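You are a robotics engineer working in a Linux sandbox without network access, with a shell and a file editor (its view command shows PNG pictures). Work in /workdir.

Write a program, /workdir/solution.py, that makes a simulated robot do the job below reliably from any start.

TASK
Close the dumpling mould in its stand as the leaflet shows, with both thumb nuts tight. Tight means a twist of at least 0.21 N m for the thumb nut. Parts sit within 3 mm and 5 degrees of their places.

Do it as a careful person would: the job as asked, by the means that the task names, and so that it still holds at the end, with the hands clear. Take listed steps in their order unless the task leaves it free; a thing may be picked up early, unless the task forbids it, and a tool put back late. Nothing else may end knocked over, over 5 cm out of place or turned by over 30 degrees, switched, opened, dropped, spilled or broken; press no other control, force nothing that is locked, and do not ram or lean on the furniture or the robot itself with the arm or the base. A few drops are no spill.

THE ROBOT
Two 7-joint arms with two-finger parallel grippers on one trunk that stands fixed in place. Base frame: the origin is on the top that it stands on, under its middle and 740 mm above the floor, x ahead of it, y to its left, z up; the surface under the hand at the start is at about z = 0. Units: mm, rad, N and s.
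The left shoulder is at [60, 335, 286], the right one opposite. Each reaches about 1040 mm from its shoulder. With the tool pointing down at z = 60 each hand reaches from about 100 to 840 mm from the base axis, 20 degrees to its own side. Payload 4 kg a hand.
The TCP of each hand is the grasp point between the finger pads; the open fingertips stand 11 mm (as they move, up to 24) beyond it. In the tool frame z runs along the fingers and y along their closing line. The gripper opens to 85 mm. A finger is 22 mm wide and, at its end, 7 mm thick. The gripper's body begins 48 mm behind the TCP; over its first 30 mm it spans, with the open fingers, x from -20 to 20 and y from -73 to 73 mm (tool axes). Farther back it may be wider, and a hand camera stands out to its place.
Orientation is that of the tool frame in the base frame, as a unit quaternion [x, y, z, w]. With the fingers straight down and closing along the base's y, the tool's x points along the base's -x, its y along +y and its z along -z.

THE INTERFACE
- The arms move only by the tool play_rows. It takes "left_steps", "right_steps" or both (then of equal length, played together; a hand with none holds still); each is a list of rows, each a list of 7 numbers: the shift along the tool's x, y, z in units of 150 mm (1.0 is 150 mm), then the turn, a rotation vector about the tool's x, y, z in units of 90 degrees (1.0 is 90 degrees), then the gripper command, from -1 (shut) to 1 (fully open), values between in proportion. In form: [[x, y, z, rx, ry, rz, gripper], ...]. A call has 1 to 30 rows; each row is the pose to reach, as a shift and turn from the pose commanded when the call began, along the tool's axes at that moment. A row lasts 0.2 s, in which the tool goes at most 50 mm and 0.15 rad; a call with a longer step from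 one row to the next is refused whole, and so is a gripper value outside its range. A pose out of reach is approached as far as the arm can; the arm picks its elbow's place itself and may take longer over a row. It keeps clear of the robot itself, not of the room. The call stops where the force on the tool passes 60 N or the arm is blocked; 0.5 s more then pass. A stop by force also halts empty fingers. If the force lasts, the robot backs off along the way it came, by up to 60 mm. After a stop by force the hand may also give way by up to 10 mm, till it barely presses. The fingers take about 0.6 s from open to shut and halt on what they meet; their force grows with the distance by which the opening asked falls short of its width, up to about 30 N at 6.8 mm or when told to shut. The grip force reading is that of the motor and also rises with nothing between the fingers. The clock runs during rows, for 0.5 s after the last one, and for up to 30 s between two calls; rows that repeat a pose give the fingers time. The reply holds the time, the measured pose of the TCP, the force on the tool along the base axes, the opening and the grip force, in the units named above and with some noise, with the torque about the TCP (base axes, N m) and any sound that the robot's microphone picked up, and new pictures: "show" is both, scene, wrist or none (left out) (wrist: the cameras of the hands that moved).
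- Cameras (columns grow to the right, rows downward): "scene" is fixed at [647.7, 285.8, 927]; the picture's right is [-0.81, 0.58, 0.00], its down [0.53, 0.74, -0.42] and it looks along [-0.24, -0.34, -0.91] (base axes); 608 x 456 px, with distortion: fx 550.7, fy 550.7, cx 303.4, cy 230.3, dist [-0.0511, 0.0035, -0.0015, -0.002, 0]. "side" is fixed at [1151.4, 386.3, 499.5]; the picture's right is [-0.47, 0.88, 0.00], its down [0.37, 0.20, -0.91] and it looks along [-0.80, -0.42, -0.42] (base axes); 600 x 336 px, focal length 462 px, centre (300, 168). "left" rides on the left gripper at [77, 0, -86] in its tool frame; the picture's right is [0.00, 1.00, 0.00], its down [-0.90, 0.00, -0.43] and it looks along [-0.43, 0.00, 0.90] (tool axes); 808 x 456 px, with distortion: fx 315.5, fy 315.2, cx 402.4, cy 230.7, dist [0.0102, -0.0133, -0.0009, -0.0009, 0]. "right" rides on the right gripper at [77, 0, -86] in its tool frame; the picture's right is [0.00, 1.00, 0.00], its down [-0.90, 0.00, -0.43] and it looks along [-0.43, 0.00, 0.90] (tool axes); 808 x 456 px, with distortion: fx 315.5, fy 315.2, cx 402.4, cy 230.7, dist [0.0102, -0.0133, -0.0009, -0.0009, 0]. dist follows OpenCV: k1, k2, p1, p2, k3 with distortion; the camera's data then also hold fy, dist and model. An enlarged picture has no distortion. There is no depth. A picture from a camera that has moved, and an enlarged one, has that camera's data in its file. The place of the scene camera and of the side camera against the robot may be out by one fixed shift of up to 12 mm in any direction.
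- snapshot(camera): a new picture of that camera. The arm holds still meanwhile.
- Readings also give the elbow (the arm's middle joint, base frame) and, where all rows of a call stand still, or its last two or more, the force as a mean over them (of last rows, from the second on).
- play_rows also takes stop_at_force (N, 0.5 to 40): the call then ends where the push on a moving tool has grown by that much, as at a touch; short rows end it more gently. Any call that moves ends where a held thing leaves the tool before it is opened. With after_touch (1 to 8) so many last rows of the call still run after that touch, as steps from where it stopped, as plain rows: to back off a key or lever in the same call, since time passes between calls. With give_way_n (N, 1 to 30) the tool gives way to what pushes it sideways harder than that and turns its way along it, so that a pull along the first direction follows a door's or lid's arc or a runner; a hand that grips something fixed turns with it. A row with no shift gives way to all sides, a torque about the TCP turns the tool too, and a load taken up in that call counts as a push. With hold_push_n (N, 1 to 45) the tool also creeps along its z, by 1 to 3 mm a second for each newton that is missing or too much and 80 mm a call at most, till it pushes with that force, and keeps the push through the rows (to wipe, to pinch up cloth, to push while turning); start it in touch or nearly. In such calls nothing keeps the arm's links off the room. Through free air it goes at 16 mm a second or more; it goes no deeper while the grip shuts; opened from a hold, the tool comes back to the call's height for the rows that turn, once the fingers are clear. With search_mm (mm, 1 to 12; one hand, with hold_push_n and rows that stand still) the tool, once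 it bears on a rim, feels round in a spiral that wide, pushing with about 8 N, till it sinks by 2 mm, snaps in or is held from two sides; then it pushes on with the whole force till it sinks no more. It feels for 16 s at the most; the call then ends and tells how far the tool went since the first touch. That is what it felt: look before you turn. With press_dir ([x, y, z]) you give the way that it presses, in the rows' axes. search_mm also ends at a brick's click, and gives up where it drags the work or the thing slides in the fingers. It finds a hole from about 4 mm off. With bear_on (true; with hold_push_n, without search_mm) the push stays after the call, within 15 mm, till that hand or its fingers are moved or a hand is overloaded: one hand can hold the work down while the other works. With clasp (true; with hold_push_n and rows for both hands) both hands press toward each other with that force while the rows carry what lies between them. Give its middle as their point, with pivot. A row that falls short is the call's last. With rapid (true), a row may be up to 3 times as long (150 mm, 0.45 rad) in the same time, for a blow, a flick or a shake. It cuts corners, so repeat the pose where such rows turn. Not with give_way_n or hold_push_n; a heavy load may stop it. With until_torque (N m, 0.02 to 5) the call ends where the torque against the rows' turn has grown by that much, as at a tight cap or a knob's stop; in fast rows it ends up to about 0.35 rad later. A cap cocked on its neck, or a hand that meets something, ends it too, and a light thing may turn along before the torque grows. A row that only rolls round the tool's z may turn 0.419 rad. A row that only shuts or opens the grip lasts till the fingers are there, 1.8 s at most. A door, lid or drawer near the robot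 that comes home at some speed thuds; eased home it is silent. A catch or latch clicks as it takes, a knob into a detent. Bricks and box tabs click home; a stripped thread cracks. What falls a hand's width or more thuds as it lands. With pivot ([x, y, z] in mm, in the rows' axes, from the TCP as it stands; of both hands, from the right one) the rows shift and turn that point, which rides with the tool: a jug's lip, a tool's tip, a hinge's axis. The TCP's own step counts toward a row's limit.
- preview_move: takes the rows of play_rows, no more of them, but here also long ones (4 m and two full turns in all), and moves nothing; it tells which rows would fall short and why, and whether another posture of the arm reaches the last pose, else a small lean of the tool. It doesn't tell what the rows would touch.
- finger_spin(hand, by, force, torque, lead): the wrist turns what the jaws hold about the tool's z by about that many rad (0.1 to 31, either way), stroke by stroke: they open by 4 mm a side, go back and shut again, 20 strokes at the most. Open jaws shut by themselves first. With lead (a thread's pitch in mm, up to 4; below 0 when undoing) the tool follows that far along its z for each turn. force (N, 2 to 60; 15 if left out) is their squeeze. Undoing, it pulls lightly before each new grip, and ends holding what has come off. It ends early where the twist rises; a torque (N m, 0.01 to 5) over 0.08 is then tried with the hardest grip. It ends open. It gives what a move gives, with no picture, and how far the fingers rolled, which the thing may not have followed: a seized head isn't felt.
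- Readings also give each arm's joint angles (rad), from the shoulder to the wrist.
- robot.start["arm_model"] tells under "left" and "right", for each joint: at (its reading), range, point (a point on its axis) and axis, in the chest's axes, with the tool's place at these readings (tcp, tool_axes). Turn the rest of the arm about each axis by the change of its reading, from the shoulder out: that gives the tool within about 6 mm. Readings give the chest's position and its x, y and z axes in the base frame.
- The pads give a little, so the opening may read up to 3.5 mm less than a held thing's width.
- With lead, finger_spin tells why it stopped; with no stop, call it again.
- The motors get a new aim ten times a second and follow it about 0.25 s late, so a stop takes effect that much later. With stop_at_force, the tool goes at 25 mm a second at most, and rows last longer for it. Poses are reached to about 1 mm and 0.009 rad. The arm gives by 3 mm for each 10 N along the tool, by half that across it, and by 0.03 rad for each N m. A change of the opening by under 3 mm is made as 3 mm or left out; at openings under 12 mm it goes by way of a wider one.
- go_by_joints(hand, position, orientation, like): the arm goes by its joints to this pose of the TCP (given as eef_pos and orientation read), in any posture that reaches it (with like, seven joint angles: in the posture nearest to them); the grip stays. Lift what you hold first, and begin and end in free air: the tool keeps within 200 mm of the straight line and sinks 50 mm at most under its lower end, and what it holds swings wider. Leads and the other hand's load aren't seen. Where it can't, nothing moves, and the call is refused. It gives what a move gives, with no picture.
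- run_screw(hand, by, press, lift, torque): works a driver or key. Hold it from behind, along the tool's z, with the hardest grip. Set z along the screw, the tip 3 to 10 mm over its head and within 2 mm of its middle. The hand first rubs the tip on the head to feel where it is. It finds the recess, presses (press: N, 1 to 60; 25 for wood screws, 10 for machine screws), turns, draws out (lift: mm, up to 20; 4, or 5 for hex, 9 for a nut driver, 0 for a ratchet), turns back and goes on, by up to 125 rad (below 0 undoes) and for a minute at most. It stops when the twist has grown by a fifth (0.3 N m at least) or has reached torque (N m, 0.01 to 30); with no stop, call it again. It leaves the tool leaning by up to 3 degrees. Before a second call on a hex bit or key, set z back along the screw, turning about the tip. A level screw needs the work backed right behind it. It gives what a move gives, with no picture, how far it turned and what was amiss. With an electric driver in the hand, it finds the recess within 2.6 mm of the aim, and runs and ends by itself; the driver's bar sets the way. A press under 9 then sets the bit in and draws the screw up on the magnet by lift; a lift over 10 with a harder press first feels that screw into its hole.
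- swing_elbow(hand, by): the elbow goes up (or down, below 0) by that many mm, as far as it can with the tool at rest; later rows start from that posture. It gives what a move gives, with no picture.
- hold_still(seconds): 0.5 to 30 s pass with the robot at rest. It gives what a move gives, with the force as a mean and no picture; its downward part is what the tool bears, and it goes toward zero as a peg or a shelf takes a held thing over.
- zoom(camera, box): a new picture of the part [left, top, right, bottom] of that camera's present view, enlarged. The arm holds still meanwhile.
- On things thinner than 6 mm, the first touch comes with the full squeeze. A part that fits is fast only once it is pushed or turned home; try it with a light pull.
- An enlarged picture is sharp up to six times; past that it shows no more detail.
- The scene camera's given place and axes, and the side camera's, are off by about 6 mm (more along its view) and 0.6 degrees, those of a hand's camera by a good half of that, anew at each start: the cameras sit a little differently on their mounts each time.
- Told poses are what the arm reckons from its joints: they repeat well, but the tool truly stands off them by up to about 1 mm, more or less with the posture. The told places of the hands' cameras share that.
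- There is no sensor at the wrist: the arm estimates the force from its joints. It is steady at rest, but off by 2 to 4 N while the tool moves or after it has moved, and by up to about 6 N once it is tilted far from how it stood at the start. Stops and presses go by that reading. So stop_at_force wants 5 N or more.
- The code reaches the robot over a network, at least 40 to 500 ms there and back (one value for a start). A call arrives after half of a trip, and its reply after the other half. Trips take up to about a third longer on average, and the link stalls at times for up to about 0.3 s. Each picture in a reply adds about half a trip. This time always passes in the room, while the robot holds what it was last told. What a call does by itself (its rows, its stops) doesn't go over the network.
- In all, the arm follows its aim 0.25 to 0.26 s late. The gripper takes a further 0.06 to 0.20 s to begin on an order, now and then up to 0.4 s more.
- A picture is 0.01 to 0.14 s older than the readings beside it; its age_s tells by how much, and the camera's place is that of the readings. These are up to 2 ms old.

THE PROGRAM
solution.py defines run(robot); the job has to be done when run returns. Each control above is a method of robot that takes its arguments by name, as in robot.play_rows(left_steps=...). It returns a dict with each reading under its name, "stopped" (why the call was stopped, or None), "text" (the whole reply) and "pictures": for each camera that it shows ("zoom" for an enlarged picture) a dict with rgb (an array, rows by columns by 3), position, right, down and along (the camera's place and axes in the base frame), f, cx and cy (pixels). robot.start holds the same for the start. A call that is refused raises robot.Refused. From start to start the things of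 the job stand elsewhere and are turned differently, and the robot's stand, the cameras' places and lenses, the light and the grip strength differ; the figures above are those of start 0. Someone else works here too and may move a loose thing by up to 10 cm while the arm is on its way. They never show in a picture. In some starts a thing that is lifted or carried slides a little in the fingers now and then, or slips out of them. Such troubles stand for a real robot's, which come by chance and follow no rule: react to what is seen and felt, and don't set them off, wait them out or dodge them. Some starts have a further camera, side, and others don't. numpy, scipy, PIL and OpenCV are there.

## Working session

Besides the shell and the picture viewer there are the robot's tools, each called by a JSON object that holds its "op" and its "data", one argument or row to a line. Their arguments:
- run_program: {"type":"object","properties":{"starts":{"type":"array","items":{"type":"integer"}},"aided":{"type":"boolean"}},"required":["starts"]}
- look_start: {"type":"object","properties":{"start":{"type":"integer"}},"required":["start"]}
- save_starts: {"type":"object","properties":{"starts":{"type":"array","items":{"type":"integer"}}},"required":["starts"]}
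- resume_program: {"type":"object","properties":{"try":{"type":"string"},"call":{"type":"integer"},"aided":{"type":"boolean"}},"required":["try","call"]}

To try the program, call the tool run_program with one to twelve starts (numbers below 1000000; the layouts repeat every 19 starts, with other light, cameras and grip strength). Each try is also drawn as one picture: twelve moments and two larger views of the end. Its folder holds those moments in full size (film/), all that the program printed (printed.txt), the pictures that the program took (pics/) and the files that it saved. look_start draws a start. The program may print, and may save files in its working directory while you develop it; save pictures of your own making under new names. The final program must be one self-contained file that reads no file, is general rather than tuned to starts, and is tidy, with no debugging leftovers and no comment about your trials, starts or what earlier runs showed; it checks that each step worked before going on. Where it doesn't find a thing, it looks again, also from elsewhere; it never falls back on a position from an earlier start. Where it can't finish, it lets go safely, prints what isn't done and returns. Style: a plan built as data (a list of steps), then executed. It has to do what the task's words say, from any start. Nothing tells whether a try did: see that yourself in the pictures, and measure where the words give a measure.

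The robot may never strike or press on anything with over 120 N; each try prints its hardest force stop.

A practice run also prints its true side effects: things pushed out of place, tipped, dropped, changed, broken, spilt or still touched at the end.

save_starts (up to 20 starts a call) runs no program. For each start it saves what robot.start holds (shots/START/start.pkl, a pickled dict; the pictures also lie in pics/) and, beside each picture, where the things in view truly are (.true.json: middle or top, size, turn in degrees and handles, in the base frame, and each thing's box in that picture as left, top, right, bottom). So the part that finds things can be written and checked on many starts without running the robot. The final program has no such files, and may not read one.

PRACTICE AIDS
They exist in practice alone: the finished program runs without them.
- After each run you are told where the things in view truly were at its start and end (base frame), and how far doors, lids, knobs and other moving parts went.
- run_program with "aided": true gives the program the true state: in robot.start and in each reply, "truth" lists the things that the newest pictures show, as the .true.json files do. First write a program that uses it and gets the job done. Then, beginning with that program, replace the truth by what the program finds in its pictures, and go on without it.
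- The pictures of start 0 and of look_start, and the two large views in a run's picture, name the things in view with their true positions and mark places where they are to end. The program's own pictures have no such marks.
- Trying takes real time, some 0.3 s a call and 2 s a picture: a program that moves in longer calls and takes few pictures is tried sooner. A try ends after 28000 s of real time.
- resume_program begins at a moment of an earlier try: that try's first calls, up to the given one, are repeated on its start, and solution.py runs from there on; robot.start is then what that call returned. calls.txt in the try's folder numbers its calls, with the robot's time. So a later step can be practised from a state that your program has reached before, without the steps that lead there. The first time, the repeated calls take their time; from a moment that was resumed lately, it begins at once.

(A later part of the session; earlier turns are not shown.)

```bash
cd /workdir/runs; sed -n '/place(thumb nut by the blue half) -> None/,$p' 024_start0/trace.txt | sed 's/    T /|/g' | cut -c1-260 | tail -90
```

```text
  [216 t322] place(thumb nut by the blue half) -> None 
  [218 t326] reach(right) -> True at [529.9  -29.7  145.3  -51.7    0.11] q [ 0.38  0.76 -0.35  1.32  0.26  1.11  1.48] droop 7 gap 40.0
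  [219 t326] sight_stand(_) -> Fit([546.13  19.64   0.    73.09   0.  ] q0.82 n61) 
    best_of -> Fit([531.3  -30.28  77.49  73.09   0.05] q0.86 n69) (0.0s)
  [219 t326] confirm(right, thumb nut by the pink half) -> 5.49 
  [221 t330] feel([531.   -30.12 107.49 -51.91   0.  ]) -> True err [0.7  0.32 0.31] F [0.1, 1.9, 1.5]
    roll 110 z 107.2 T 0.18 0.18 F [-2.1, -0.3, 2.6] q7 -0.14
    roll 110 z 106.2 T 0.06 -0.06 F [-1.9, 0.4, 2.1] q7 -0.15
    roll 110 z 105.7 T 0.09 0.04 F [-3.0, -1.2, 1.4] q7 -0.15
    roll 110 z 106.1 T -0.04 -0.05 F [-2.9, -0.5, 3.4] q7 -0.14
    roll 110 z 105.7 T 0.01 0.12 F [-4.4, -0.7, 2.8] q7 -0.15
    roll 110 z 104.5 T 0.03 0.01 F [-1.4, -1.1, 1.7] q7 -0.16
    roll 110 z 104.5 T 0.05 -0.04 F [-3.4, -1.9, 4.4] q7 -0.16
      [237] STOPPED stopped in row 6 (right hand): the torque grew by the amount asked; the commanded pose is now the measured one
    roll 45 z 104.5 T -0.11 0.22 F [0.7, 0.1, 3.5] q7 0.78
    roll 110 z 104.5 T 0.06 0.01 F [-1.4, -0.6, 2.5] q7 -0.19
    roll 110 z 104.6 T 0.22 0.11 F [-2.2, -0.6, 3.4] q7 -0.19
    roll 110 z 102.5 T -0.05 0.1 F [-2.6, -1.4, 1.6] q7 -0.19
    roll 110 z 103.4 T 0.02 0.07 F [-2.3, -2.5, 3.2] q7 -0.18
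    roll 110 z 103.1 T -0.01 0.07 F [-1.1, -0.2, 3.8] q7 -0.18
    roll 110 z 101.5 T 0.05 0.1 F [-1.9, 0.7, 1.1] q7 -0.19
    roll 110 z 102.5 T 0.0 -0.03 F [-3.1, -0.5, 2.4] q7 -0.19
    roll 110 z 101.3 T -0.03 0.04 F [-1.8, -0.9, 2.3] q7 -0.19
    roll 110 z 101.3 T 0.1 -0.01 F [-2.5, 0.3, 3.0] q7 -0.18
    roll 110 z 101.7 T 0.06 0.14 F [-1.6, -1.2, 1.3] q7 -0.18
    roll 110 z 101.9 T -0.01 -0.08 F [-3.2, -1.0, 2.8] q7 -0.20
|0.04|0.13|0.11|0.23|0.26|0.0|0.2|0.41|0.29|0.13|0.25|0.04|0.2|0.08|0.34|0.07|0.2|0.26|0.18|0.28|0.39|0.05|0.08|0.2|0.22|0.06|0.05|0.09|0.03|0.15|0.14|0.01|0.15|0.21|0.07|0.45|0.06|0.2|0.21|0.16  [308 t521] sight_stand(_) -> Fit([546.01  19.49   0.07  73.04   
    best_of -> Fit([531.06 -29.71  72.65  73.04   0.01] q0.96 n77) (0.0s)
  [308 t521] confirm(right, thumb nut by the pink half) -> 0.65 
The thumb nut by the pink half is down, but not shown tight, at 0.16 N m.
  [308 t521] tighten(thumb nut by the pink half) -> None 
  [310 t524] reach(right) -> True at [561.1   69.3  144.7  -52.21   0.16] q [ 0.53  0.97 -0.38  0.89  0.32  1.33  1.4 ] droop 9 gap 39.7
  [311 t524] sight_stand(_) -> Fit([546.06  19.58   0.05  73.02   0.01] q0.96 n96) 
    best_of -> Fit([561.52  68.77  77.46  73.02   0.11] q0.88 n70) (0.0s)
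  [311 t524] confirm(right, thumb nut by the blue half) -> 5.46 
  [313 t528] feel([561.24  69.31 107.46 -51.98   0.  ]) -> True err [-0.24 -0.31 -0.86] F [1.2, 0.7, 0.7]
    roll 110 z 106.5 T -0.03 0.09 F [-2.6, 0.8, 2.8] q7 -0.34
    roll 110 z 106.8 T -0.01 0.07 F [-4.9, -2.4, 3.0] q7 -0.34
    roll 110 z 105.4 T 0.13 -0.05 F [-4.0, 0.5, 1.9] q7 -0.34
    roll 109 z 105.4 T 0.05 -0.07 F [-1.8, -1.0, 1.6] q7 -0.34
    roll 110 z 105.5 T -0.01 -0.07 F [-2.2, -2.2, 4.6] q7 -0.34
    roll 110 z 105.7 T -0.01 -0.1 F [-2.8, -2.1, 1.7] q7 -0.35
    roll 110 z 105.3 T -0.05 -0.14 F [-4.9, -1.5, 4.1] q7 -0.35
    roll 110 z 104.2 T 0.04 -0.02 F [-2.7, 0.9, 1.8] q7 -0.35
    roll 110 z 103.0 T -0.02 0.01 F [-3.4, 0.3, 1.4] q7 -0.36
    roll 110 z 103.6 T 0.11 0.13 F [-5.4, -2.1, 2.9] q7 -0.35
    roll 110 z 102.8 T 0.01 -0.01 F [-3.7, -0.9, 1.4] q7 -0.35
    roll 110 z 102.5 T 0.03 0.04 F [-5.5, -0.2, 3.7] q7 -0.36
    roll 110 z 102.7 T -0.13 -0.25 F [-5.5, -0.8, 3.7] q7 -0.35
      [341] STOPPED stopped in row 5 (right hand): the torque grew by the amount asked; the commanded pose is now the measured one
    roll 32 z 101.3 T -0.17 -0.04 F [-1.0, 1.4, 1.9] q7 0.87
|0.07|-0.03|0.04|-0.08|0.06|-0.01|0.06|-0.19    roll 110 z 100.9 T 0.01 -0.01 F [-4.4, -2.3, 1.8] q7 -0.35
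    roll 110 z 102.0 T 0.12 0.04 F [-2.5, -1.2, 3.5] q7 -0.35
    roll 110 z 101.8 T -0.03 0.04 F [-2.0, -2.4, 2.8] q7 -0.35
    roll 110 z 101.6 T 0.01 -0.15 F [-3.5, -2.6, 2.0] q7 -0.36
    roll 110 z 101.6 T 0.02 -0.02 F [-1.8, -1.1, 1.5] q7 -0.35
|0.0|0.19|0.06|0.3|0.32|0.15|0.11|0.19|0.09|0.13|0.14|0.09|0.1|0.15|0.12|0.15|0.23|0.23|-0.11|0.1|0.22|0.31|0.28|0.36|0.07|0.3|0.3|0.22|0.09|0.31|0.06|0.2|0.28|0.13|0.25|0.01|0.24|0.2|0.16|0.21  [409 t732] sight_stand(_) -> Fit([545.44  19.67   0.06  73.05   0
    best_of -> Fit([560.7   69.6   71.8   73.05   0.11] q0.91 n73) (0.0s)
  [409 t732] confirm(right, thumb nut by the blue half) -> -0.20 
The thumb nut by the blue half is tight at 0.24 N m.
  [409 t732] tighten(thumb nut by the blue half) -> None 
  [413 t743] reach(right) -> True at [ 318.5  -659.9   380.7   153.87    0.16] q [-0.46  0.27  0.64  1.35 -0.16  1.58  0.62] droop 4 gap 40.0
```

```bash
cd /workdir/runs; ls 024_start0 015_start0 012_start16; tail -30 024_start0/printed.txt | cut -c1-300; ls /workdir/dev
```

```text
012_start16:
calls.txt
film
film.png
log.pkl
pics
printed.txt
solution.py
start.pkl

015_start0:
calls.txt
film
film.png
log.pkl
pics
printed.txt
solution.py
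start.pkl
trace.txt

024_start0:
calls.txt
film
film.png
log.pkl
pics
printed.txt
solution.py
start.pkl
trace.txt
Could not start the first thumb nut: the right arm has no clear way to its goal.
The thumb nut by the pink half is down, but not shown tight, at 0.16 N m.
The thumb nut by the blue half is tight at 0.24 N m.
cpu 38 calls 413
base0.py
base1.py
build.sh
col.py
devlog.py
dims.py
e1.py
e2.py
ed.py
exp1.py
exp10.py
exp2.py
exp3.py
exp4.py
exp5.py
exp6.py
exp7.py
exp8.py
exp9.py
faults.py
kin.py
notight.py
par.py
src
src_v1
src_v2
t_a.py
t_b.py
t_elbow.py
t_fit.py
t_fit2.py
t_fit3.py
t_ik.py
t_ikfit.py
t_leaf.py
t_list.py
t_log.py
t_misc.py
t_nut.py
t_nut2.py
t_post.py
t_survey.py
t_v.py
util.py
```

```bash
cd /workdir/dev; for f in exp8.py exp9.py exp10.py; do echo "=== $f"; cat $f | cut -c1-220; done; for r in 012 013 014 016 018; do echo "=== $r"; head -c 3500 ../runs/${r}_start16/printed.txt; done
```

```text
=== exp8.py
import numpy as np, math
from scipy.spatial.transform import Rotation as R
def run(robot):
    h='left'; S={'r':robot.start}
    def yaw(): 
        m=R.from_quat(S['r'][h+'_orientation']).as_matrix()@np.diag([-1,1,-1]); return math.degrees(math.atan2(m[1,0],m[0,0]))
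    def play(rows,**k):
        S['r']=robot.play_rows(left_steps=rows,**k); return S['r']['stopped']
    def row(a=0,g=39,d=(0,0,0)): return [d[0]/150,d[1]/150,d[2]/150,0,0,a/90,g/42.5-1]
    def T(): return S['r'][h+'_ft_torque'][2]
    def hold(s=0.5):
        S['r']=robot.hold_still(seconds=s); return T()
    def truth():
        r=robot.snapshot(camera=h); return [(t['centre'],t['yaw']) for t in r['truth'] if ('nut' in t['name'] and t['centre'][2]>50) or 'stand' in t['name']]
    def back(z,to=125,off=0):
        a=yaw()-to; n=max(1,math.ceil(abs(a)/22))
        m=R.from_quat(S['r'][h+'_orientation']).as_matrix()
        d=m.T@(np.array([436.6+off*math.cos(math.radians(to)),-7.1+off*math.sin(math.radians(to)),z])-S['r'][h+'_eef_pos'])
        play([row()]+[row(a*k/n) for k in range(1,n+1)]+[row(a,39,d)]*2+[row(a,0,d)])
    def stroke(z,rate,total,holds=0,off=0):
        back(z,off=off); t0=T()
        n=math.ceil(total/rate); play([row(total*k/n,0) for k in range(1,n+1)],**({'pivot':[off,0,0]} if off else {}))
        ts=[T()]+[hold() for _ in range(holds)]; F=S['r'][h+'_force']; ff=S['r'][h+'_finger_force']
        play([row()]); o=[T()]+[hold() for _ in range(2 if holds else 0)]
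        print(f'z {z} rate {rate} total {total} off {off} t0 {t0} loaded {ts} open {o} diff {ts[0]-np.mean(o):.2f} F {F} ff {ff}')
    stroke(102,3,20,8); stroke(102,3,20,8); stroke(102,20,40,4)
    for rate,total in ((2,2),(2,2),(0.5,8),(0.5,8),(3,20),(3,20),(20,40),(20,40)): stroke(102,rate,total)
    print(truth())
    for z in (97,99,105,108):
        for k in range(2): stroke(z,3,20)
    for off in (-8,-4,4,8):
        for k in range(2): stroke(102,3,20,off=off)
    print(truth())
=== exp9.py
import numpy as np, math
from scipy.spatial.transform import Rotation as R
def run(robot):
    h='left'; S={'r':robot.start}
    def yaw(): 
        m=R.from_quat(S['r'][h+'_orientation']).as_matrix()@np.diag([-1,1,-1]); return math.degrees(math.atan2(m[1,0],m[0,0]))
    def play(rows,**k):
        S['r']=robot.play_rows(left_steps=rows,**k); return S['r']['stopped']
    def row(a=0,g=39,d=(0,0,0)): return [d[0]/150,d[1]/150,d[2]/150,0,0,a/90,g/42.5-1]
    def T(): return S['r'][h+'_ft_torque'][2]
    def hold(s=0.5):
        S['r']=robot.hold_still(seconds=s); return T()
    def truth():
        r=robot.snapshot(camera=h); return [(t['centre'],t['yaw']) for t in r['truth'] if ('nut' in t['name'] and t['centre'][2]>50) or 'stand' in t['name']]
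    def back(z,to=125,off=0,g=0):
        a=yaw()-to; n=max(1,math.ceil(abs(a)/22))
        m=R.from_quat(S['r'][h+'_orientation']).as_matrix()
        d=m.T@(np.array([436.6+off*math.cos(math.radians(to)),-7.1+off*math.sin(math.radians(to)),z])-S['r'][h+'_eef_pos'])
        play([row()]+[row(a*k/n) for k in range(1,n+1)]+[row(a,39,d)]*2+[row(a,g,d)]*2)
    def nut(): return truth()[1][1]
    def go(total,rate,g):
        n=math.ceil(abs(total)/rate); play([row(total*k/n,g) for k in range(1,n+1)])
        t=T(); ff=S['r'][h+'_finger_force']; y=nut(); print(f'   go {total} g {g} ff {ff} T {t} tool {yaw():.1f} nut {y}'); return y
    def free(tag):
        print(tag); y=nut()
        for k in range(6):
            back(102,60)
            for j in range(8):
                y1=go(-10,2.5,0)
                if abs(y1-y)>6: go(-10,2.5,0); return
                y=y1
    free('reverse from the tight state')
    print('weak forward, short'); back(102,150,g=28.5)
    for k in range(14): go(3,3,28.5)
    free('reverse')
    print('weak forward, long'); back(102,150,g=28.5)
    for k in range(3): go(30,1,28.5)
    back(102,150,g=28.5)
    for k in range(3): go(30,1,28.5)
    free('reverse')
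=== exp10.py

# ---- experiment
import pickle
np.set_printoptions(suppress=True,precision=2,linewidth=200)
def run(robot):
    def brief(r):
        print('   ',{k:v for k,v in r.items() if k.startswith('left') and k[5:] in('eef_pos','joint angles','elbow')},r.get('t'),[l for l in r['text'].split('\n') if not l.startswith(('left_','right_','chest','t:'))])
    arm=Arm(robot,'left'); ch=arm.chain
    q=arm.joints.copy()
    goal=pose(450,200,330,0)@DOWN
    j=ch.solve(q,goal); f=j.copy(); f[4]=wrap(f[4]+math.pi); f[5]=-f[5]; f[6]=wrap(f[6]+math.pi)
    for like in (f,j):
        print('from',arm.joints,'to',like)
        print(np.array([ch.forward(x)[0][:3,3] for x in np.linspace(arm.joints,like,7)]))
        try:
            r=robot.go_by_joints(hand='left',position=goal[:3,3].tolist(),orientation=Rotation.from_matrix(goal[:3,:3]).as_quat().tolist(),like=like.tolist()); brief(r); arm.note(r)
        except robot.Refused as e: print('refused',e)
=== 012
  [0 t0] find_leaflet() -> None [568.   124.     0.   -95.51   0.  ]
  [2 t4] travel(left) -> None at [300.   519.6  380.    64.42   0.26] q7 2.69 gap 85.1
  [3 t7] travel(right) -> None at [ 299.5  -520.1   380.    -60.      0.26] q7 2.78 gap 85.1
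  [4 t7] survey() -> None [450.   50.    0.  104.4   0. ]((pink half, [430.  230.    0.   14.4   0. ]), (blue half, [ 435.  -120.     0.   129.6    0. ]), (funnel plate, [470.   375.     0.     5.14   0.  ]), (thumb nut, [307.  85.   0.   0.   0.]), (thumb nut, [250.  73.   0.   0.   0.]))
  [6 t13] travel(left) -> None at [449.9   50.3  145.8   64.52   0.26] q7 1.10 gap 85.1
  [7 t13] sight_stand(_) -> Fit([428.04  41.78   4.64 101.74   0.22] q0.91 n300) 
  [8 t15] travel(left) -> None at [427.8   42.3  145.2  115.48   0.23] q7 0.32 gap 85.1
  [9 t15] sight_stand(_) -> Fit([429.06  43.96   4.86 101.71   0.21] q0.85 n282) 
  [10 t18] travel(left) -> None at [429.    44.6  145.2  166.79   0.26] q7 -0.44 gap 85.1
  [11 t18] sight_stand(_) -> Fit([428.07  46.28   4.53 101.69   0.29] q0.81 n270) 
  [11 t18] calibrate(left) -> None [ 1.42 -1.11  4.7 ] [-0.07  0.26  0.12] [426.29  44.06   0.05 101.71   0.  ]
  [12 t20] travel(left) -> None at [ 429.1   230.3   145.1  -165.75    0.36] q7 -0.44 gap 85.1
  [13 t20] refresh(_, [430. 230.]) -> ((pink half, [407.73 225.03  -0.03   6.95   0.01]), (funnel plate, [449.84 369.4   -0.06   3.68   0.02]), (thumb nut, [229.28  68.89   0.     0.     0.  ]), (thumb nut, [286.65  79.74  -0.01   0.     0.  ])) 
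  [13 t20] inspect(pink half, [430.  230.    0.   14.4   0. ]) -> [ 407.73  225.03   -0.03 -173.05    0.01] 
  [13 t20] choose_grasp(pink half, [ 407.73  225.03   -0.03 -173.05    0.01]) -> (left, Grasp([ 0.  0. 40.  0.  0.] w52 m18 c0.0), True) 
  [14 t22] travel(left) -> None at [ 407.4   224.8    78.   -173.      0.11] q7 -0.35 gap 70.3
  [17 t26] feel([ 407.65  225.17   39.97 -173.32    0.01]) -> True err [-0.35  0.43  0.33] F [0.7, -0.2, 0.5]
  [20 t30] pick(left, pink half, [ 407.73  225.03   -0.03 -173.05    0.01], Grasp([ 0.  0. 40.  0.  0.] w52 m18 c0.0)) -> None at [ 408.2   225.7    64.8  -173.35    0.  ] q7 -0.34 gap 52.1
  [21 t33] travel(left) -> None at [429.1   32.8  145.1  101.77   0.34] q7 0.51 gap 52.1
  [22 t33] sight_load(left, _) -> Body([429.75  33.38 105.13 101.69   0.4 ]) hold [-0.59 -0.94 39.97] [-0.03  0.11 -0.08]
  [22 t33] sight_stand(_, (Body([429.75  33.38 105.13 101.69   0.4 ]))) -> Fit([426.23  44.07   0.12 101.75   0.01] q0.87 n204) 
  [24 t36] sight_load(left, _) -> Body([428.15  33.85  30.8  101.62   0.28]) hold [-0.3  -0.92 39.7 ] [ 0.    0.14 -0.15]
  [24 t36] sight_stand(_, (Body([428.15  33.85  30.8  101.62   0.28]))) -> Fit([426.15  44.05   0.14 101.65   0.03] q0.90 n160) 
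  [26 t39] feel([427.55  32.71  59.9  101.8    0.14]) -> True err [ 0.15 -0.41 -0.2 ] F [1.0, -0.3, 0.8]
  [27 t40] feel([427.55  32.71  55.7  101.8    0.14]) -> True err [ 0.35 -0.41 -0.6 ] F [1.1, -0.2, 0.6]
  [28 t42] feel([428.1   30.06  55.7  101.8    0.14]) -> True err [ 0.3  -0.26 -0.6 ] F [1.4, 0.4, 0.0]
  [29 t43] feel([428.1   30.06  52.7  101.8    0.14]) -> True err [ 0.6  -0.26  0.7 ] F [0.9, 0.8, 2.9]
  [30 t43] sight_load(left, _) -> Body([429.38  30.82  13.43 101.89   0.11]) hold [-0.63 -0.85 39.98] [0.02 0.22 0.12]
  [30 t43] insert(left, pink half, [0. 0. 0. 0. 0.]) -> None 
  [34 t47] sight_stand(_) -> Fit([426.17  43.62   0.19 101.75   0.  ] q0.86 n266) 
  [34 t47] is_seated(_, pink half) -> True 
  [34 t47] place(pink half) -> Non=== 013
  [0 t0] find_leaflet() -> None [568.   124.     0.   -95.51   0.  ]
  [2 t4] travel(left) -> None at [300.   519.6  380.    64.42   0.26] q7 2.69 gap 85.1
  [3 t7] travel(right) -> None at [ 299.5  -520.1   380.    -60.      0.26] q7 2.78 gap 85.1
  [4 t7] survey() -> None [450.   50.    0.  104.4   0. ]((pink half, [430.  230.    0.   14.4   0. ]), (blue half, [ 435.  -120.     0.   129.6    0. ]), (funnel plate, [470.   375.     0.     5.14   0.  ]), (thumb nut, [307.  85.   0.   0.   0.]), (thumb nut, [250.  73.   0.   0.   0.]))
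  [6 t13] travel(left) -> None at [449.9   50.3  145.8   64.52   0.26] q7 1.10 gap 85.1
  [7 t13] sight_stand(_) -> Fit([428.04  41.78   4.64 101.74   0.22] q0.91 n300) 
  [8 t15] travel(left) -> None at [427.8   42.3  145.2  115.48   0.23] q7 0.32 gap 85.1
  [9 t15] sight_stand(_) -> Fit([429.06  43.96   4.86 101.71   0.21] q0.85 n282) 
  [10 t18] travel(left) -> None at [429.    44.6  145.2  166.79   0.26] q7 -0.44 gap 85.1
  [11 t18] sight_stand(_) -> Fit([428.07  46.28   4.53 101.69   0.29] q0.81 n270) 
  [11 t18] calibrate(left) -> None [ 1.42 -1.11  4.7 ] [-0.07  0.26  0.12] [426.29  44.06   0.05 101.71   0.  ]
  [12 t20] travel(left) -> None at [ 429.1   230.3   145.1  -165.75    0.36] q7 -0.44 gap 85.1
  [13 t20] refresh(_, [430. 230.]) -> ((pink half, [407.73 225.03  -0.03   6.95   0.01]), (funnel plate, [449.84 369.4   -0.06   3.68   0.02]), (thumb nut, [229.28  68.89   0.     0.     0.  ]), (thumb nut, [286.65  79.74  -0.01   0.     0.  ])) 
  [13 t20] inspect(pink half, [430.  230.    0.   14.4   0. ]) -> [ 407.73  225.03   -0.03 -173.05    0.01] 
  [13 t20] choose_grasp(pink half, [ 407.73  225.03   -0.03 -173.05    0.01]) -> (left, Grasp([ 0.  0. 40.  0.  0.] w52 m18 c0.0), True) 
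  [14 t22] travel(left) -> None at [ 407.4   224.8    78.   -173.      0.11] q7 -0.35 gap 70.3
  [17 t26] feel([ 407.65  225.17   39.97 -173.32    0.01]) -> True err [-0.35  0.43  0.33] F [0.7, -0.2, 0.5]
  [20 t30] pick(left, pink half, [ 407.73  225.03   -0.03 -173.05    0.01], Grasp([ 0.  0. 40.  0.  0.] w52 m18 c0.0)) -> None at [ 408.2   225.7    64.8  -173.35    0.  ] q7 -0.34 gap 52.1
  [21 t33] travel(left) -> None at [429.1   32.8  145.1  101.77   0.34] q7 0.51 gap 52.1
  [22 t33] sight_load(left, _) -> Body([429.75  33.38 105.13 101.69   0.4 ]) hold [-0.59 -0.94 39.97] [-0.03  0.11 -0.08]
  [22 t33] sight_stand(_, (Body([429.75  33.38 105.13 101.69   0.4 ]))) -> Fit([426.23  44.07   0.12 101.75   0.01] q0.87 n204) 
  [24 t36] sight_load(left, _) -> Body([428.15  33.85  30.8  101.62   0.28]) hold [-0.3  -0.92 39.7 ] [ 0.    0.14 -0.15]
  [24 t36] sight_stand(_, (Body([428.15  33.85  30.8  101.62   0.28]))) -> Fit([426.15  44.05   0.14 101.65   0.03] q0.90 n160) 
  [26 t39] feel([427.55  32.71  59.9  101.8    0.14]) -> True err [ 0.15 -0.41 -0.2 ] F [1.0, -0.3, 0.8]
  [27 t40] feel([427.55  32.71  55.7  101.8    0.14]) -> True err [ 0.35 -0.41 -0.6 ] F [1.1, -0.2, 0.6]
  [28 t42] feel([428.1   30.06  55.7  101.8    0.14]) -> True err [ 0.3  -0.26 -0.6 ] F [1.4, 0.4, 0.0]
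  [29 t43] feel([428.1   30.06  52.7  101.8    0.14]) -> True err [ 0.6  -0.26  0.7 ] F [0.9, 0.8, 2.9]
  [30 t43] sight_load(left, _) -> Body([429.38  30.82  13.43 101.89   0.11]) hold [-0.63 -0.85 39.98] [0.02 0.22 0.12]
  [30 t43] insert(left, pink half, [0. 0. 0. 0. 0.]) -> None 
  [34 t47] sight_stand(_) -> Fit([426.17  43.62   0.19 101.75   0.  ] q0.86 n266) 
  [34 t47] is_seated(_, pink half) -> True 
  [34 t47] place(pink half) -> Non=== 014
[([426.0, 44.0, 41.0], 102.0), ([436.0, -7.0, 80.0], 111.0)]
z 102 g 0 thr 0.3 rate 3 turned 1.1 stopped True t0 0.13 t1 -0.51 F [0.2, -1.2, 0.1] [436.4, -7.2, 102.4]
z 102 g 0 thr 0.3 rate 3 turned 1.4 stopped True t0 -0.07 t1 -0.32 F [0.7, 0.6, -0.2] [436.4, -7.2, 102.4]
z 102 g 0 thr 0.4 rate 3 turned 44.3 stopped False t0 -0.1 t1 0.19 F [-0.6, 1.4, -0.2] [436.6, -7.3, 102.3]
z 102 g 0 thr 0.4 rate 3 turned 7.7 stopped True t0 -0.19 t1 -0.29 F [-0.5, 0.9, 0.3] [436.6, -7.3, 101.6]
z 102 g 0 thr 0.5 rate 3 turned 33.6 stopped True t0 -0.15 t1 -0.17 F [-0.5, 1.7, 1.2] [436.7, -7.3, 101.6]
z 102 g 0 thr 0.5 rate 3 turned 37.5 stopped True t0 -0.19 t1 -0.19 F [-0.8, 1.1, 0.9] [436.5, -7.3, 102.1]
z 102 g 0 thr 0.6 rate 3 turned 9.2 stopped True t0 -0.12 t1 -0.26 F [-1.0, 1.9, -0.3] [436.8, -7.5, 102.1]
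z 102 g 0 thr 0.6 rate 3 turned 44.2 stopped False t0 0.06 t1 0.16 F [-0.7, 1.0, 3.2] [436.6, -7.4, 102.1]
z 102 g 0 thr 0.7 rate 3 turned 44.4 stopped False t0 -0.2 t1 0.31 F [-0.2, -0.5, 1.9] [437.2, -7.6, 102.4]
z 102 g 0 thr 0.7 rate 3 turned 44.0 stopped False t0 0.07 t1 0.48 F [-1.8, -0.4, 0.6] [436.6, -7.5, 102.6]
[([426.0, 44.0, 41.0], 102.0), ([436.0, -7.0, 80.0], 106.0)]
z 102 g 0 thr 0.3 rate 15 turned 3.3 stopped True t0 -0.08 t1 -0.36 F [-1.5, 0.7, 0.6] [437.5, -7.6, 102.1]
z 102 g 0 thr 0.3 rate 15 turned 36.2 stopped True t0 -0.06 t1 -0.36 F [-2.4, 2.4, 1.0] [437.2, -7.5, 101.9]
z 102 g 0 thr 0.4 rate 15 turned 13.1 stopped True t0 -0.02 t1 -0.2 F [-4.0, 2.6, 0.0] [437.0, -7.7, 101.8]
z 102 g 0 thr 0.4 rate 15 turned 38.0 stopped True t0 -0.12 t1 -0.39 F [-2.4, 1.2, 1.0] [437.4, -8.1, 102.8]
z 102 g 0 thr 0.5 rate 15 turned 44.6 stopped False t0 -0.04 t1 0.23 F [-1.4, -0.3, -0.4] [436.6, -7.9, 102.2]
z 102 g 0 thr 0.5 rate 15 turned 44.3 stopped False t0 -0.1 t1 0.14 F [-1.1, 0.7, 1.5] [436.8, -7.6, 102.9]
z 102 g 0 thr 0.6 rate 15 turned 18.7 stopped True t0 -0.25 t1 -0.55 F [-2.3, 2.1, 1.5] [437.2, -8.1, 103.3]
z 102 g 0 thr 0.6 rate 15 turned 44.8 stopped False t0 -0.09 t1 0.26 F [-2.6, -1.8, -0.4] [437.7, -8.2, 102.3]
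z 102 g 0 thr 0.7 rate 15 turned 44.1 stopped False t0 -0.17 t1 0.33 F [0.7, -0.2, 1.1] [437.0, -8.0, 103.4]
z 102 g 0 thr 0.7 rate 15 turned 44.3 stopped False t0 -0.07 t1 0.36 F [-2.7, -2.0, 0.1] [437.3, -8.0, 102.9]
[([426.0, 43.0, 41.0], 102.0), ([436.0, -8.0, 80.0], 104.0)]
z 100 g 0 thr 0.3 rate 3 turned 2.0 stopped True t0 -0.25 t1 -0.38 F [1.8, 1.3, -0.3] [437.4, -8.2, 101.1]
z 100 g 0 thr 0.4 rate 3 turned 3.9 stopped True t0 -0.16 t1 -0.55 F [1.3, 0.8, -0.7] [435.8, -7.7, 99.8]
z 100 g 0 thr 0.5 rate 3 turned 6.6 stopped True t0 0.0 t1 -0.11 F [1.2, 0.7, 1.2] [436.4, -7.9, 100.5]
z 100 g 0 thr 0.6 rate 3 turned 29.9 stopped False t0 -0.26 t1 0.22 F [-0.9, -0.7, 0.0] [436.3, -7.8, 100.5]
[([426.0, 43.0, 41.0], 101.0), ([436.0, -8.0, 80.0], 104.0)]
z 104 g 0 thr 0.3 rate 3 turned 1.2 stopped True t0 -0.11 t1 -0.35 F [-0.2, 1.4, -0.2] [437.1, -8.4, 104.2]
z 104 g 0 thr 0.4 rate 3 turned 10.2 stopped True t0 -0.21 t1 -0.38 F [0.1, -1.0, 0.5] [436.6, -8.0, 103.9]
z 104 g 0 thr 0.5 rate 3 turned 29.6 stopped False t0 0.05 t1 0.27 F [-2.6, -1.0, 1.9] [436.2, -7.7, 104.0]
z 104 g 0 thr 0.6 rate 3 turned 8.3 stopped True t0 -0.26 t1 -0.33 F [-1.1, 1.4, 1.5] [435.9, -7.5, 104.2]
[([426.0, 43.0, 41.0], 101.0), ([436.0, -8.0, 80.0], 103.0)]
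z 106 g 0 thr 0.3 rate 3 turned 2.0 stopped True t0 -0.05 t1 -0.54 F [-0.2, 0.9, -0.4] [436.3, -7.9, 106.8]
z 106 g 0 thr 0.4 rate 3 turned 2.9 stopped True t0 -0.26 t1 -0=== 016
z 102 rate 3 total 20 off 0 t0 0.09 loaded [0.1, -0.1, -0.17, -0.04, -0.16, -0.16, -0.17, -0.16, -0.24] open [-0.35, -0.36, -0.35] diff 0.45 F [0.5, 1.3, 1.1] ff 41.8
z 102 rate 3 total 20 off 0 t0 -0.09 loaded [0.26, 0.12, 0.09, 0.02, -0.09, -0.03, -0.09, -0.02, -0.03] open [0.1, 0.09, 0.11] diff 0.16 F [-5.4, 2.2, 2.8] ff 41.5
z 102 rate 20 total 40 off 0 t0 -0.08 loaded [0.31, 0.11, 0.11, -0.03, 0.04] open [-0.15, -0.14, -0.13] diff 0.45 F [-4.4, 2.0, 0.9] ff 42.1
z 102 rate 2 total 2 off 0 t0 -0.23 loaded [0.22] open [-0.2] diff 0.42 F [-1.5, -1.6, 0.7] ff 42.2
z 102 rate 2 total 2 off 0 t0 0.02 loaded [0.27] open [-0.06] diff 0.33 F [-0.2, 0.5, 0.3] ff 41.6
z 102 rate 0.5 total 8 off 0 t0 -0.22 loaded [0.32] open [-0.09] diff 0.41 F [-0.8, 0.6, -0.6] ff 42.2
z 102 rate 0.5 total 8 off 0 t0 -0.19 loaded [0.26] open [-0.03] diff 0.29 F [-1.6, 1.3, 0.0] ff 41.4
z 102 rate 3 total 20 off 0 t0 0.02 loaded [-0.04] open [-0.26] diff 0.22 F [-0.9, 1.3, 1.1] ff 42.0
z 102 rate 3 total 20 off 0 t0 0.13 loaded [0.39] open [0.1] diff 0.29 F [-3.6, -0.6, 0.8] ff 41.6
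z 102 rate 20 total 40 off 0 t0 -0.01 loaded [0.38] open [-0.17] diff 0.55 F [-3.8, 0.9, -0.6] ff 42.1
z 102 rate 20 total 40 off 0 t0 -0.14 loaded [0.11] open [-0.1] diff 0.21 F [-0.2, 2.9, 0.3] ff 42.0
[([426.0, 43.0, 41.0], 102.0), ([436.0, -8.0, 80.0], 108.0)]
z 97 rate 3 total 20 off 0 t0 0.13 loaded [0.2] open [-0.08] diff 0.28 F [-3.4, -0.7, 2.7] ff 41.7
z 97 rate 3 total 20 off 0 t0 -0.24 loaded [0.24] open [0.04] diff 0.20 F [-0.8, -0.1, 0.6] ff 41.3
z 99 rate 3 total 20 off 0 t0 -0.2 loaded [0.17] open [-0.23] diff 0.40 F [-1.7, 0.9, -0.2] ff 42.0
z 99 rate 3 total 20 off 0 t0 -0.46 loaded [0.05] open [-0.19] diff 0.24 F [-1.4, -0.4, -0.6] ff 42.0
z 105 rate 3 total 20 off 0 t0 -0.19 loaded [0.06] open [-0.25] diff 0.31 F [-1.6, 0.9, 1.9] ff 41.7
z 105 rate 3 total 20 off 0 t0 -0.19 loaded [0.15] open [-0.25] diff 0.40 F [-0.6, 1.0, 1.8] ff 42.0
z 108 rate 3 total 20 off 0 t0 -0.34 loaded [0.28] open [-0.06] diff 0.34 F [-3.3, -1.3, 0.2] ff 42.0
z 108 rate 3 total 20 off 0 t0 -0.21 loaded [0.2] open [-0.16] diff 0.36 F [-0.8, -2.4, -1.3] ff 41.5
z 102 rate 3 total 20 off -8 t0 0.01 loaded [0.44] open [-0.14] diff 0.58 F [2.6, -8.7, 0.7] ff 42.0
z 102 rate 3 total 20 off -8 t0 -0.09 loaded [0.3] open [-0.16] diff 0.46 F [-3.3, -0.8, -0.1] ff 41.8
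z 102 rate 3 total 20 off -4 t0 -0.26 loaded [0.3] open [-0.2] diff 0.50 F [-3.0, -1.4, -0.9] ff 41.7
z 102 rate 3 total 20 off -4 t0 0.0 loaded [0.25] open [-0.14] diff 0.39 F [-0.2, 0.9, -0.9] ff 41.6
z 102 rate 3 total 20 off 4 t0 -0.41 loaded [0.2] open [-0.11] diff 0.31 F [-1.3, -0.9, 0.8] ff 42.0
z 102 rate 3 total 20 off 4 t0 -0.13 loaded [0.27] open [-0.17] diff 0.44 F [-3.1, -0.9, 0.8] ff 42.0
z 102 rate 3 total 20 off 8 t0 -0.01 loaded [0.37] open [0.0] diff 0.37 F [-4.2, 1.9, 0.1] ff 41.3
z 102 rate 3 total 20 off 8 t0 -0.13 loaded [0.19] open [-0.2] diff 0.39 F [-4.2, 1.9, 0.7] ff 41.6
[([426.0, 43.0, 41.0], 101.0), ([436.0, -8.0, 80.0], 102.0)]
=== 018
reverse from the tight state
   go -10 g 0 ff 42.1 T -0.38 tool 69.5 nut 112.0
   go -10 g 0 ff 41.9 T -0.74 tool 79.4 nut 112.0
   go -10 g 0 ff 41.5 T -0.38 tool 89.8 nut 113.0
   go -10 g 0 ff 41.2 T -0.49 tool 99.6 nut 113.0
   go -10 g 0 ff 41.6 T -0.18 tool 109.8 nut 117.0
   go -10 g 0 ff 41.7 T -0.22 tool 120.3 nut 127.0
   go -10 g 0 ff 41.6 T -0.09 tool 130.3 nut 137.0
weak forward, short
   go 3 g 28.5 ff 40.1 T -0.01 tool 147.2 nut 134.0
   go 3 g 28.5 ff 40.1 T -0.06 tool 144.3 nut 131.0
   go 3 g 28.5 ff 40.5 T 0.04 tool 141.3 nut 128.0
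   go 3 g 28.5 ff 40.2 T 0.19 tool 138.3 nut 126.0
   go 3 g 28.5 ff 40.1 T -0.02 tool 135.4 nut 123.0
   go 3 g 28.5 ff 40.7 T 0.26 tool 132.5 nut 120.0
   go 3 g 28.5 ff 40.9 T 0.41 tool 129.4 nut 119.0
   go 3 g 28.5 ff 41.1 T 0.26 tool 126.4 nut 117.0
   go 3 g 28.5 ff 41.2 T 0.21 tool 123.5 nut 117.0
   go 3 g 28.5 ff 41.7 T 0.36 tool 120.7 nut 116.0
   go 3 g 28.5 ff 21.6 T 0.04 tool 117.0 nut 115.0
   go 3 g 28.5 ff 21.2 T 0.2 tool 114.3 nut 115.0
   go 3 g 28.5 ff 21.0 T 0.06 tool 111.2 nut 115.0
   go 3 g 28.5 ff 21.1 T 0.01 tool 108.3 nut 115.0
reverse
   go -10 g 0 ff 41.9 T -0.36 tool 69.0 nut 118.0
   go -10 g 0 ff 42.1 T -0.26 tool 79.7 nut 129.0
   go -10 g 0 ff 41.8 T -0.09 tool 89.4 nut 138.0
weak forward, long
   go 30 g 28.5 ff 41.5 T 0.31 tool 121.0 nut 116.0
   go 30 g 28.5 ff 40.6 T 0.39 tool 91.0 nut 114.0
   go 30 g 28.5 ff 41.2 T 0.26 tool 60.8 nut 112.0
   go 30 g 28.5 ff 41.5 T 0.29 tool 120.3 nut 112.0
   go 30 g 28.5 ff 41.7 T 0.38 tool 90.0 nut 110.0
   go 30 g 28.5 ff 41.1 T 0.05 tool 59.9 nut 109.0
reverse
   go -10 g 0 ff 41.9 T -0.44 tool 68.9 nut 109.0
   go -10 g 0 ff 42.1 T -0.33 tool 78.8 nut 110.0
   go -10 g 0 ff 41.3 T -0.38 tool 88.9 nut 110.0
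   go -10 g 0 ff 41.6 T -0.27 tool 98.8 nut 111.0
   go -10 g 0 ff 41.5 T -0.34 tool 108.8 nut 111.0
   go -10 g 0 ff 41.4 T -0.17 tool 118.9 nut 112.0
   go -10 g 0 ff 41.4 T -0.44 tool 128.9 nut 112.0
   go -10 g 0 ff 41.8 T -0.71 tool 138.8 nut 113.0
   go -10 g 0 ff 42.0 T -0.53 tool 70.1 nut 113.0
   go -10 g 0 ff 41.8 T -0.5 tool 80.2 nut 118.0
   go -10 g 0 ff 41.0 T -0.28 tool 90.8 nut 128.0
   go -10 g 0 ff 41.5 T -0.14 tool 100.4 nut 138.0
```

```bash
cd /workdir; grep -l finger_spin dev/*.py runs/*/solution.py runs/*/calls.txt; grep -n "finger_spin" dev/*.py | cut -c1-240; for r in 005 006 007 009 010 011; do echo "== $r"; grep -i -m6 "spin\|rolled" runs/${r}_start16/printed.txt | cut -c1-420; done
```

```text
dev/exp3.py
dev/exp5.py
dev/t_misc.py
runs/005_start16/solution.py
runs/007_start16/solution.py
runs/010_start16/solution.py
runs/011_start16/solution.py
runs/007_start16/calls.txt
runs/011_start16/calls.txt
dev/exp3.py:34:            r=b.call('finger_spin',hand=h,by=31,force=15,torque=0.3,lead=1.25); print(r['text']); view(f'spin{k}')
dev/exp5.py:51:                r=b.call('finger_spin',hand=h,by=31,force=15,torque=0.3,lead=1.25); print({k:v for k,v in r.items() if k not in('pictures','text','truth') and not k.startswith(('right','chest'))}); view(f'spin{s}{k}')
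dev/t_misc.py:11:    if e['call']=='finger_spin': print(e['text'][:200],'...',e['text'][-700:]); print([k for k in e if not k.startswith(('left','right','chest'))]); print()
== 005
== 006
== 007
{'stopped': None, 't': 315.9, 'left_eef_pos': [436.6, -9.0, 103.9], 'left_orientation': [0.565, 0.825, 0.001, 0.005], 'left_force': [-0.1, 0.9, -0.4], 'left_mean force': [-0.11, 0.93, -0.42], 'left_ft_torque': [-0.05, -0.12, -0.11], 'left_finger_gap': 44.8, 'left_finger_force': 0.1, 'left_joint angles': [0.187, 0.93, -1.018, 1.569, 0.86, 1.131, 2.936], 'left_elbow': [390.0, 276.1, 541.0], 'fingers rolled': 15.533, 's
{'stopped': None, 't': 389.2, 'left_eef_pos': [436.7, -9.4, 101.7], 'left_orientation': [0.566, 0.825, -0.001, 0.004], 'left_force': [0.3, 0.1, 0.6], 'left_mean force': [0.29, 0.08, 0.59], 'left_ft_torque': [-0.04, -0.04, -0.2], 'left_finger_gap': 44.8, 'left_finger_force': 0.0, 'left_joint angles': [0.185, 0.937, -1.019, 1.567, 0.864, 1.131, 2.937], 'left_elbow': [392.1, 277.1, 539.0], 'fingers rolled': 15.708, 'str
{'stopped': 'the twist at the wrist rose to the torque asked for', 't': 437.9, 'left_eef_pos': [436.6, -9.1, 101.2], 'left_orientation': [0.74, -0.672, 0.006, -0.003], 'left_force': [1.9, -0.4, 1.1], 'left_mean force': [1.96, -0.44, 1.05], 'left_ft_torque': [0.03, 0.08, -0.12], 'left_finger_gap': 44.8, 'left_finger_force': 0.0, 'left_joint angles': [0.539, 0.705, -0.316, 1.59, 0.274, 0.878, 0.517], 'left_elbow': [296
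{'stopped': None, 't': 525.3, 'left_eef_pos': [416.1, 93.6, 105.8], 'left_orientation': [0.561, 0.828, -0.003, -0.002], 'left_force': [1.0, 0.2, 1.8], 'left_mean force': [0.91, 0.27, 1.77], 'left_ft_torque': [-0.17, 0.02, -0.05], 'left_finger_gap': 44.8, 'left_finger_force': 0.0, 'left_joint angles': [-0.093, 0.864, -1.124, 1.833, 0.894, 1.063, 2.943], 'left_elbow': [374.1, 368.0, 564.0], 'fingers rolled': 15.533, 's
{'stopped': None, 't': 585.6, 'left_eef_pos': [415.9, 93.1, 104.2], 'left_orientation': [0.562, 0.827, 0.003, 0.001], 'left_force': [-0.5, 0.4, 0.2], 'left_mean force': [-0.59, 0.49, 0.13], 'left_ft_torque': [-0.1, -0.05, -0.06], 'left_finger_gap': 44.8, 'left_finger_force': 0.1, 'left_joint angles': [-0.082, 0.86, -1.121, 1.841, 0.908, 1.058, 2.925], 'left_elbow': [374.2, 365.1, 564.0], 'fingers rolled': 12.566, 'st
{'stopped': 'the twist at the wrist rose to the torque asked for', 't': 649.5, 'left_eef_pos': [415.7, 92.7, 102.5], 'left_orientation': [0.73, -0.684, -0.001, -0.006], 'left_force': [0.1, 0.2, -2.9], 'left_mean force': [0.12, 0.22, -2.89], 'left_ft_torque': [-0.03, -0.01, 0.03], 'left_finger_gap': 44.8, 'left_finger_force': 0.0, 'left_joint angles': [0.319, 0.585, -0.396, 1.855, 0.33, 0.766, 0.607], 'left_elbow': [2
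== 009
== 010
== 011
spin 141 265.0 [436.1   -7.1  112.8   43.94   0.57] F [0.0, 1.3, 2.7] T [-0.23, -0.11, -0.09] gap 85.1 0.1 q7 1.3
spin 143 267.9 [435.2   -6.4  117.5   43.9    0.67] F [0.9, 0.9, 1.9] T [-0.05, 0.09, -0.22] gap 0.0 32.6 q7 1.3
```

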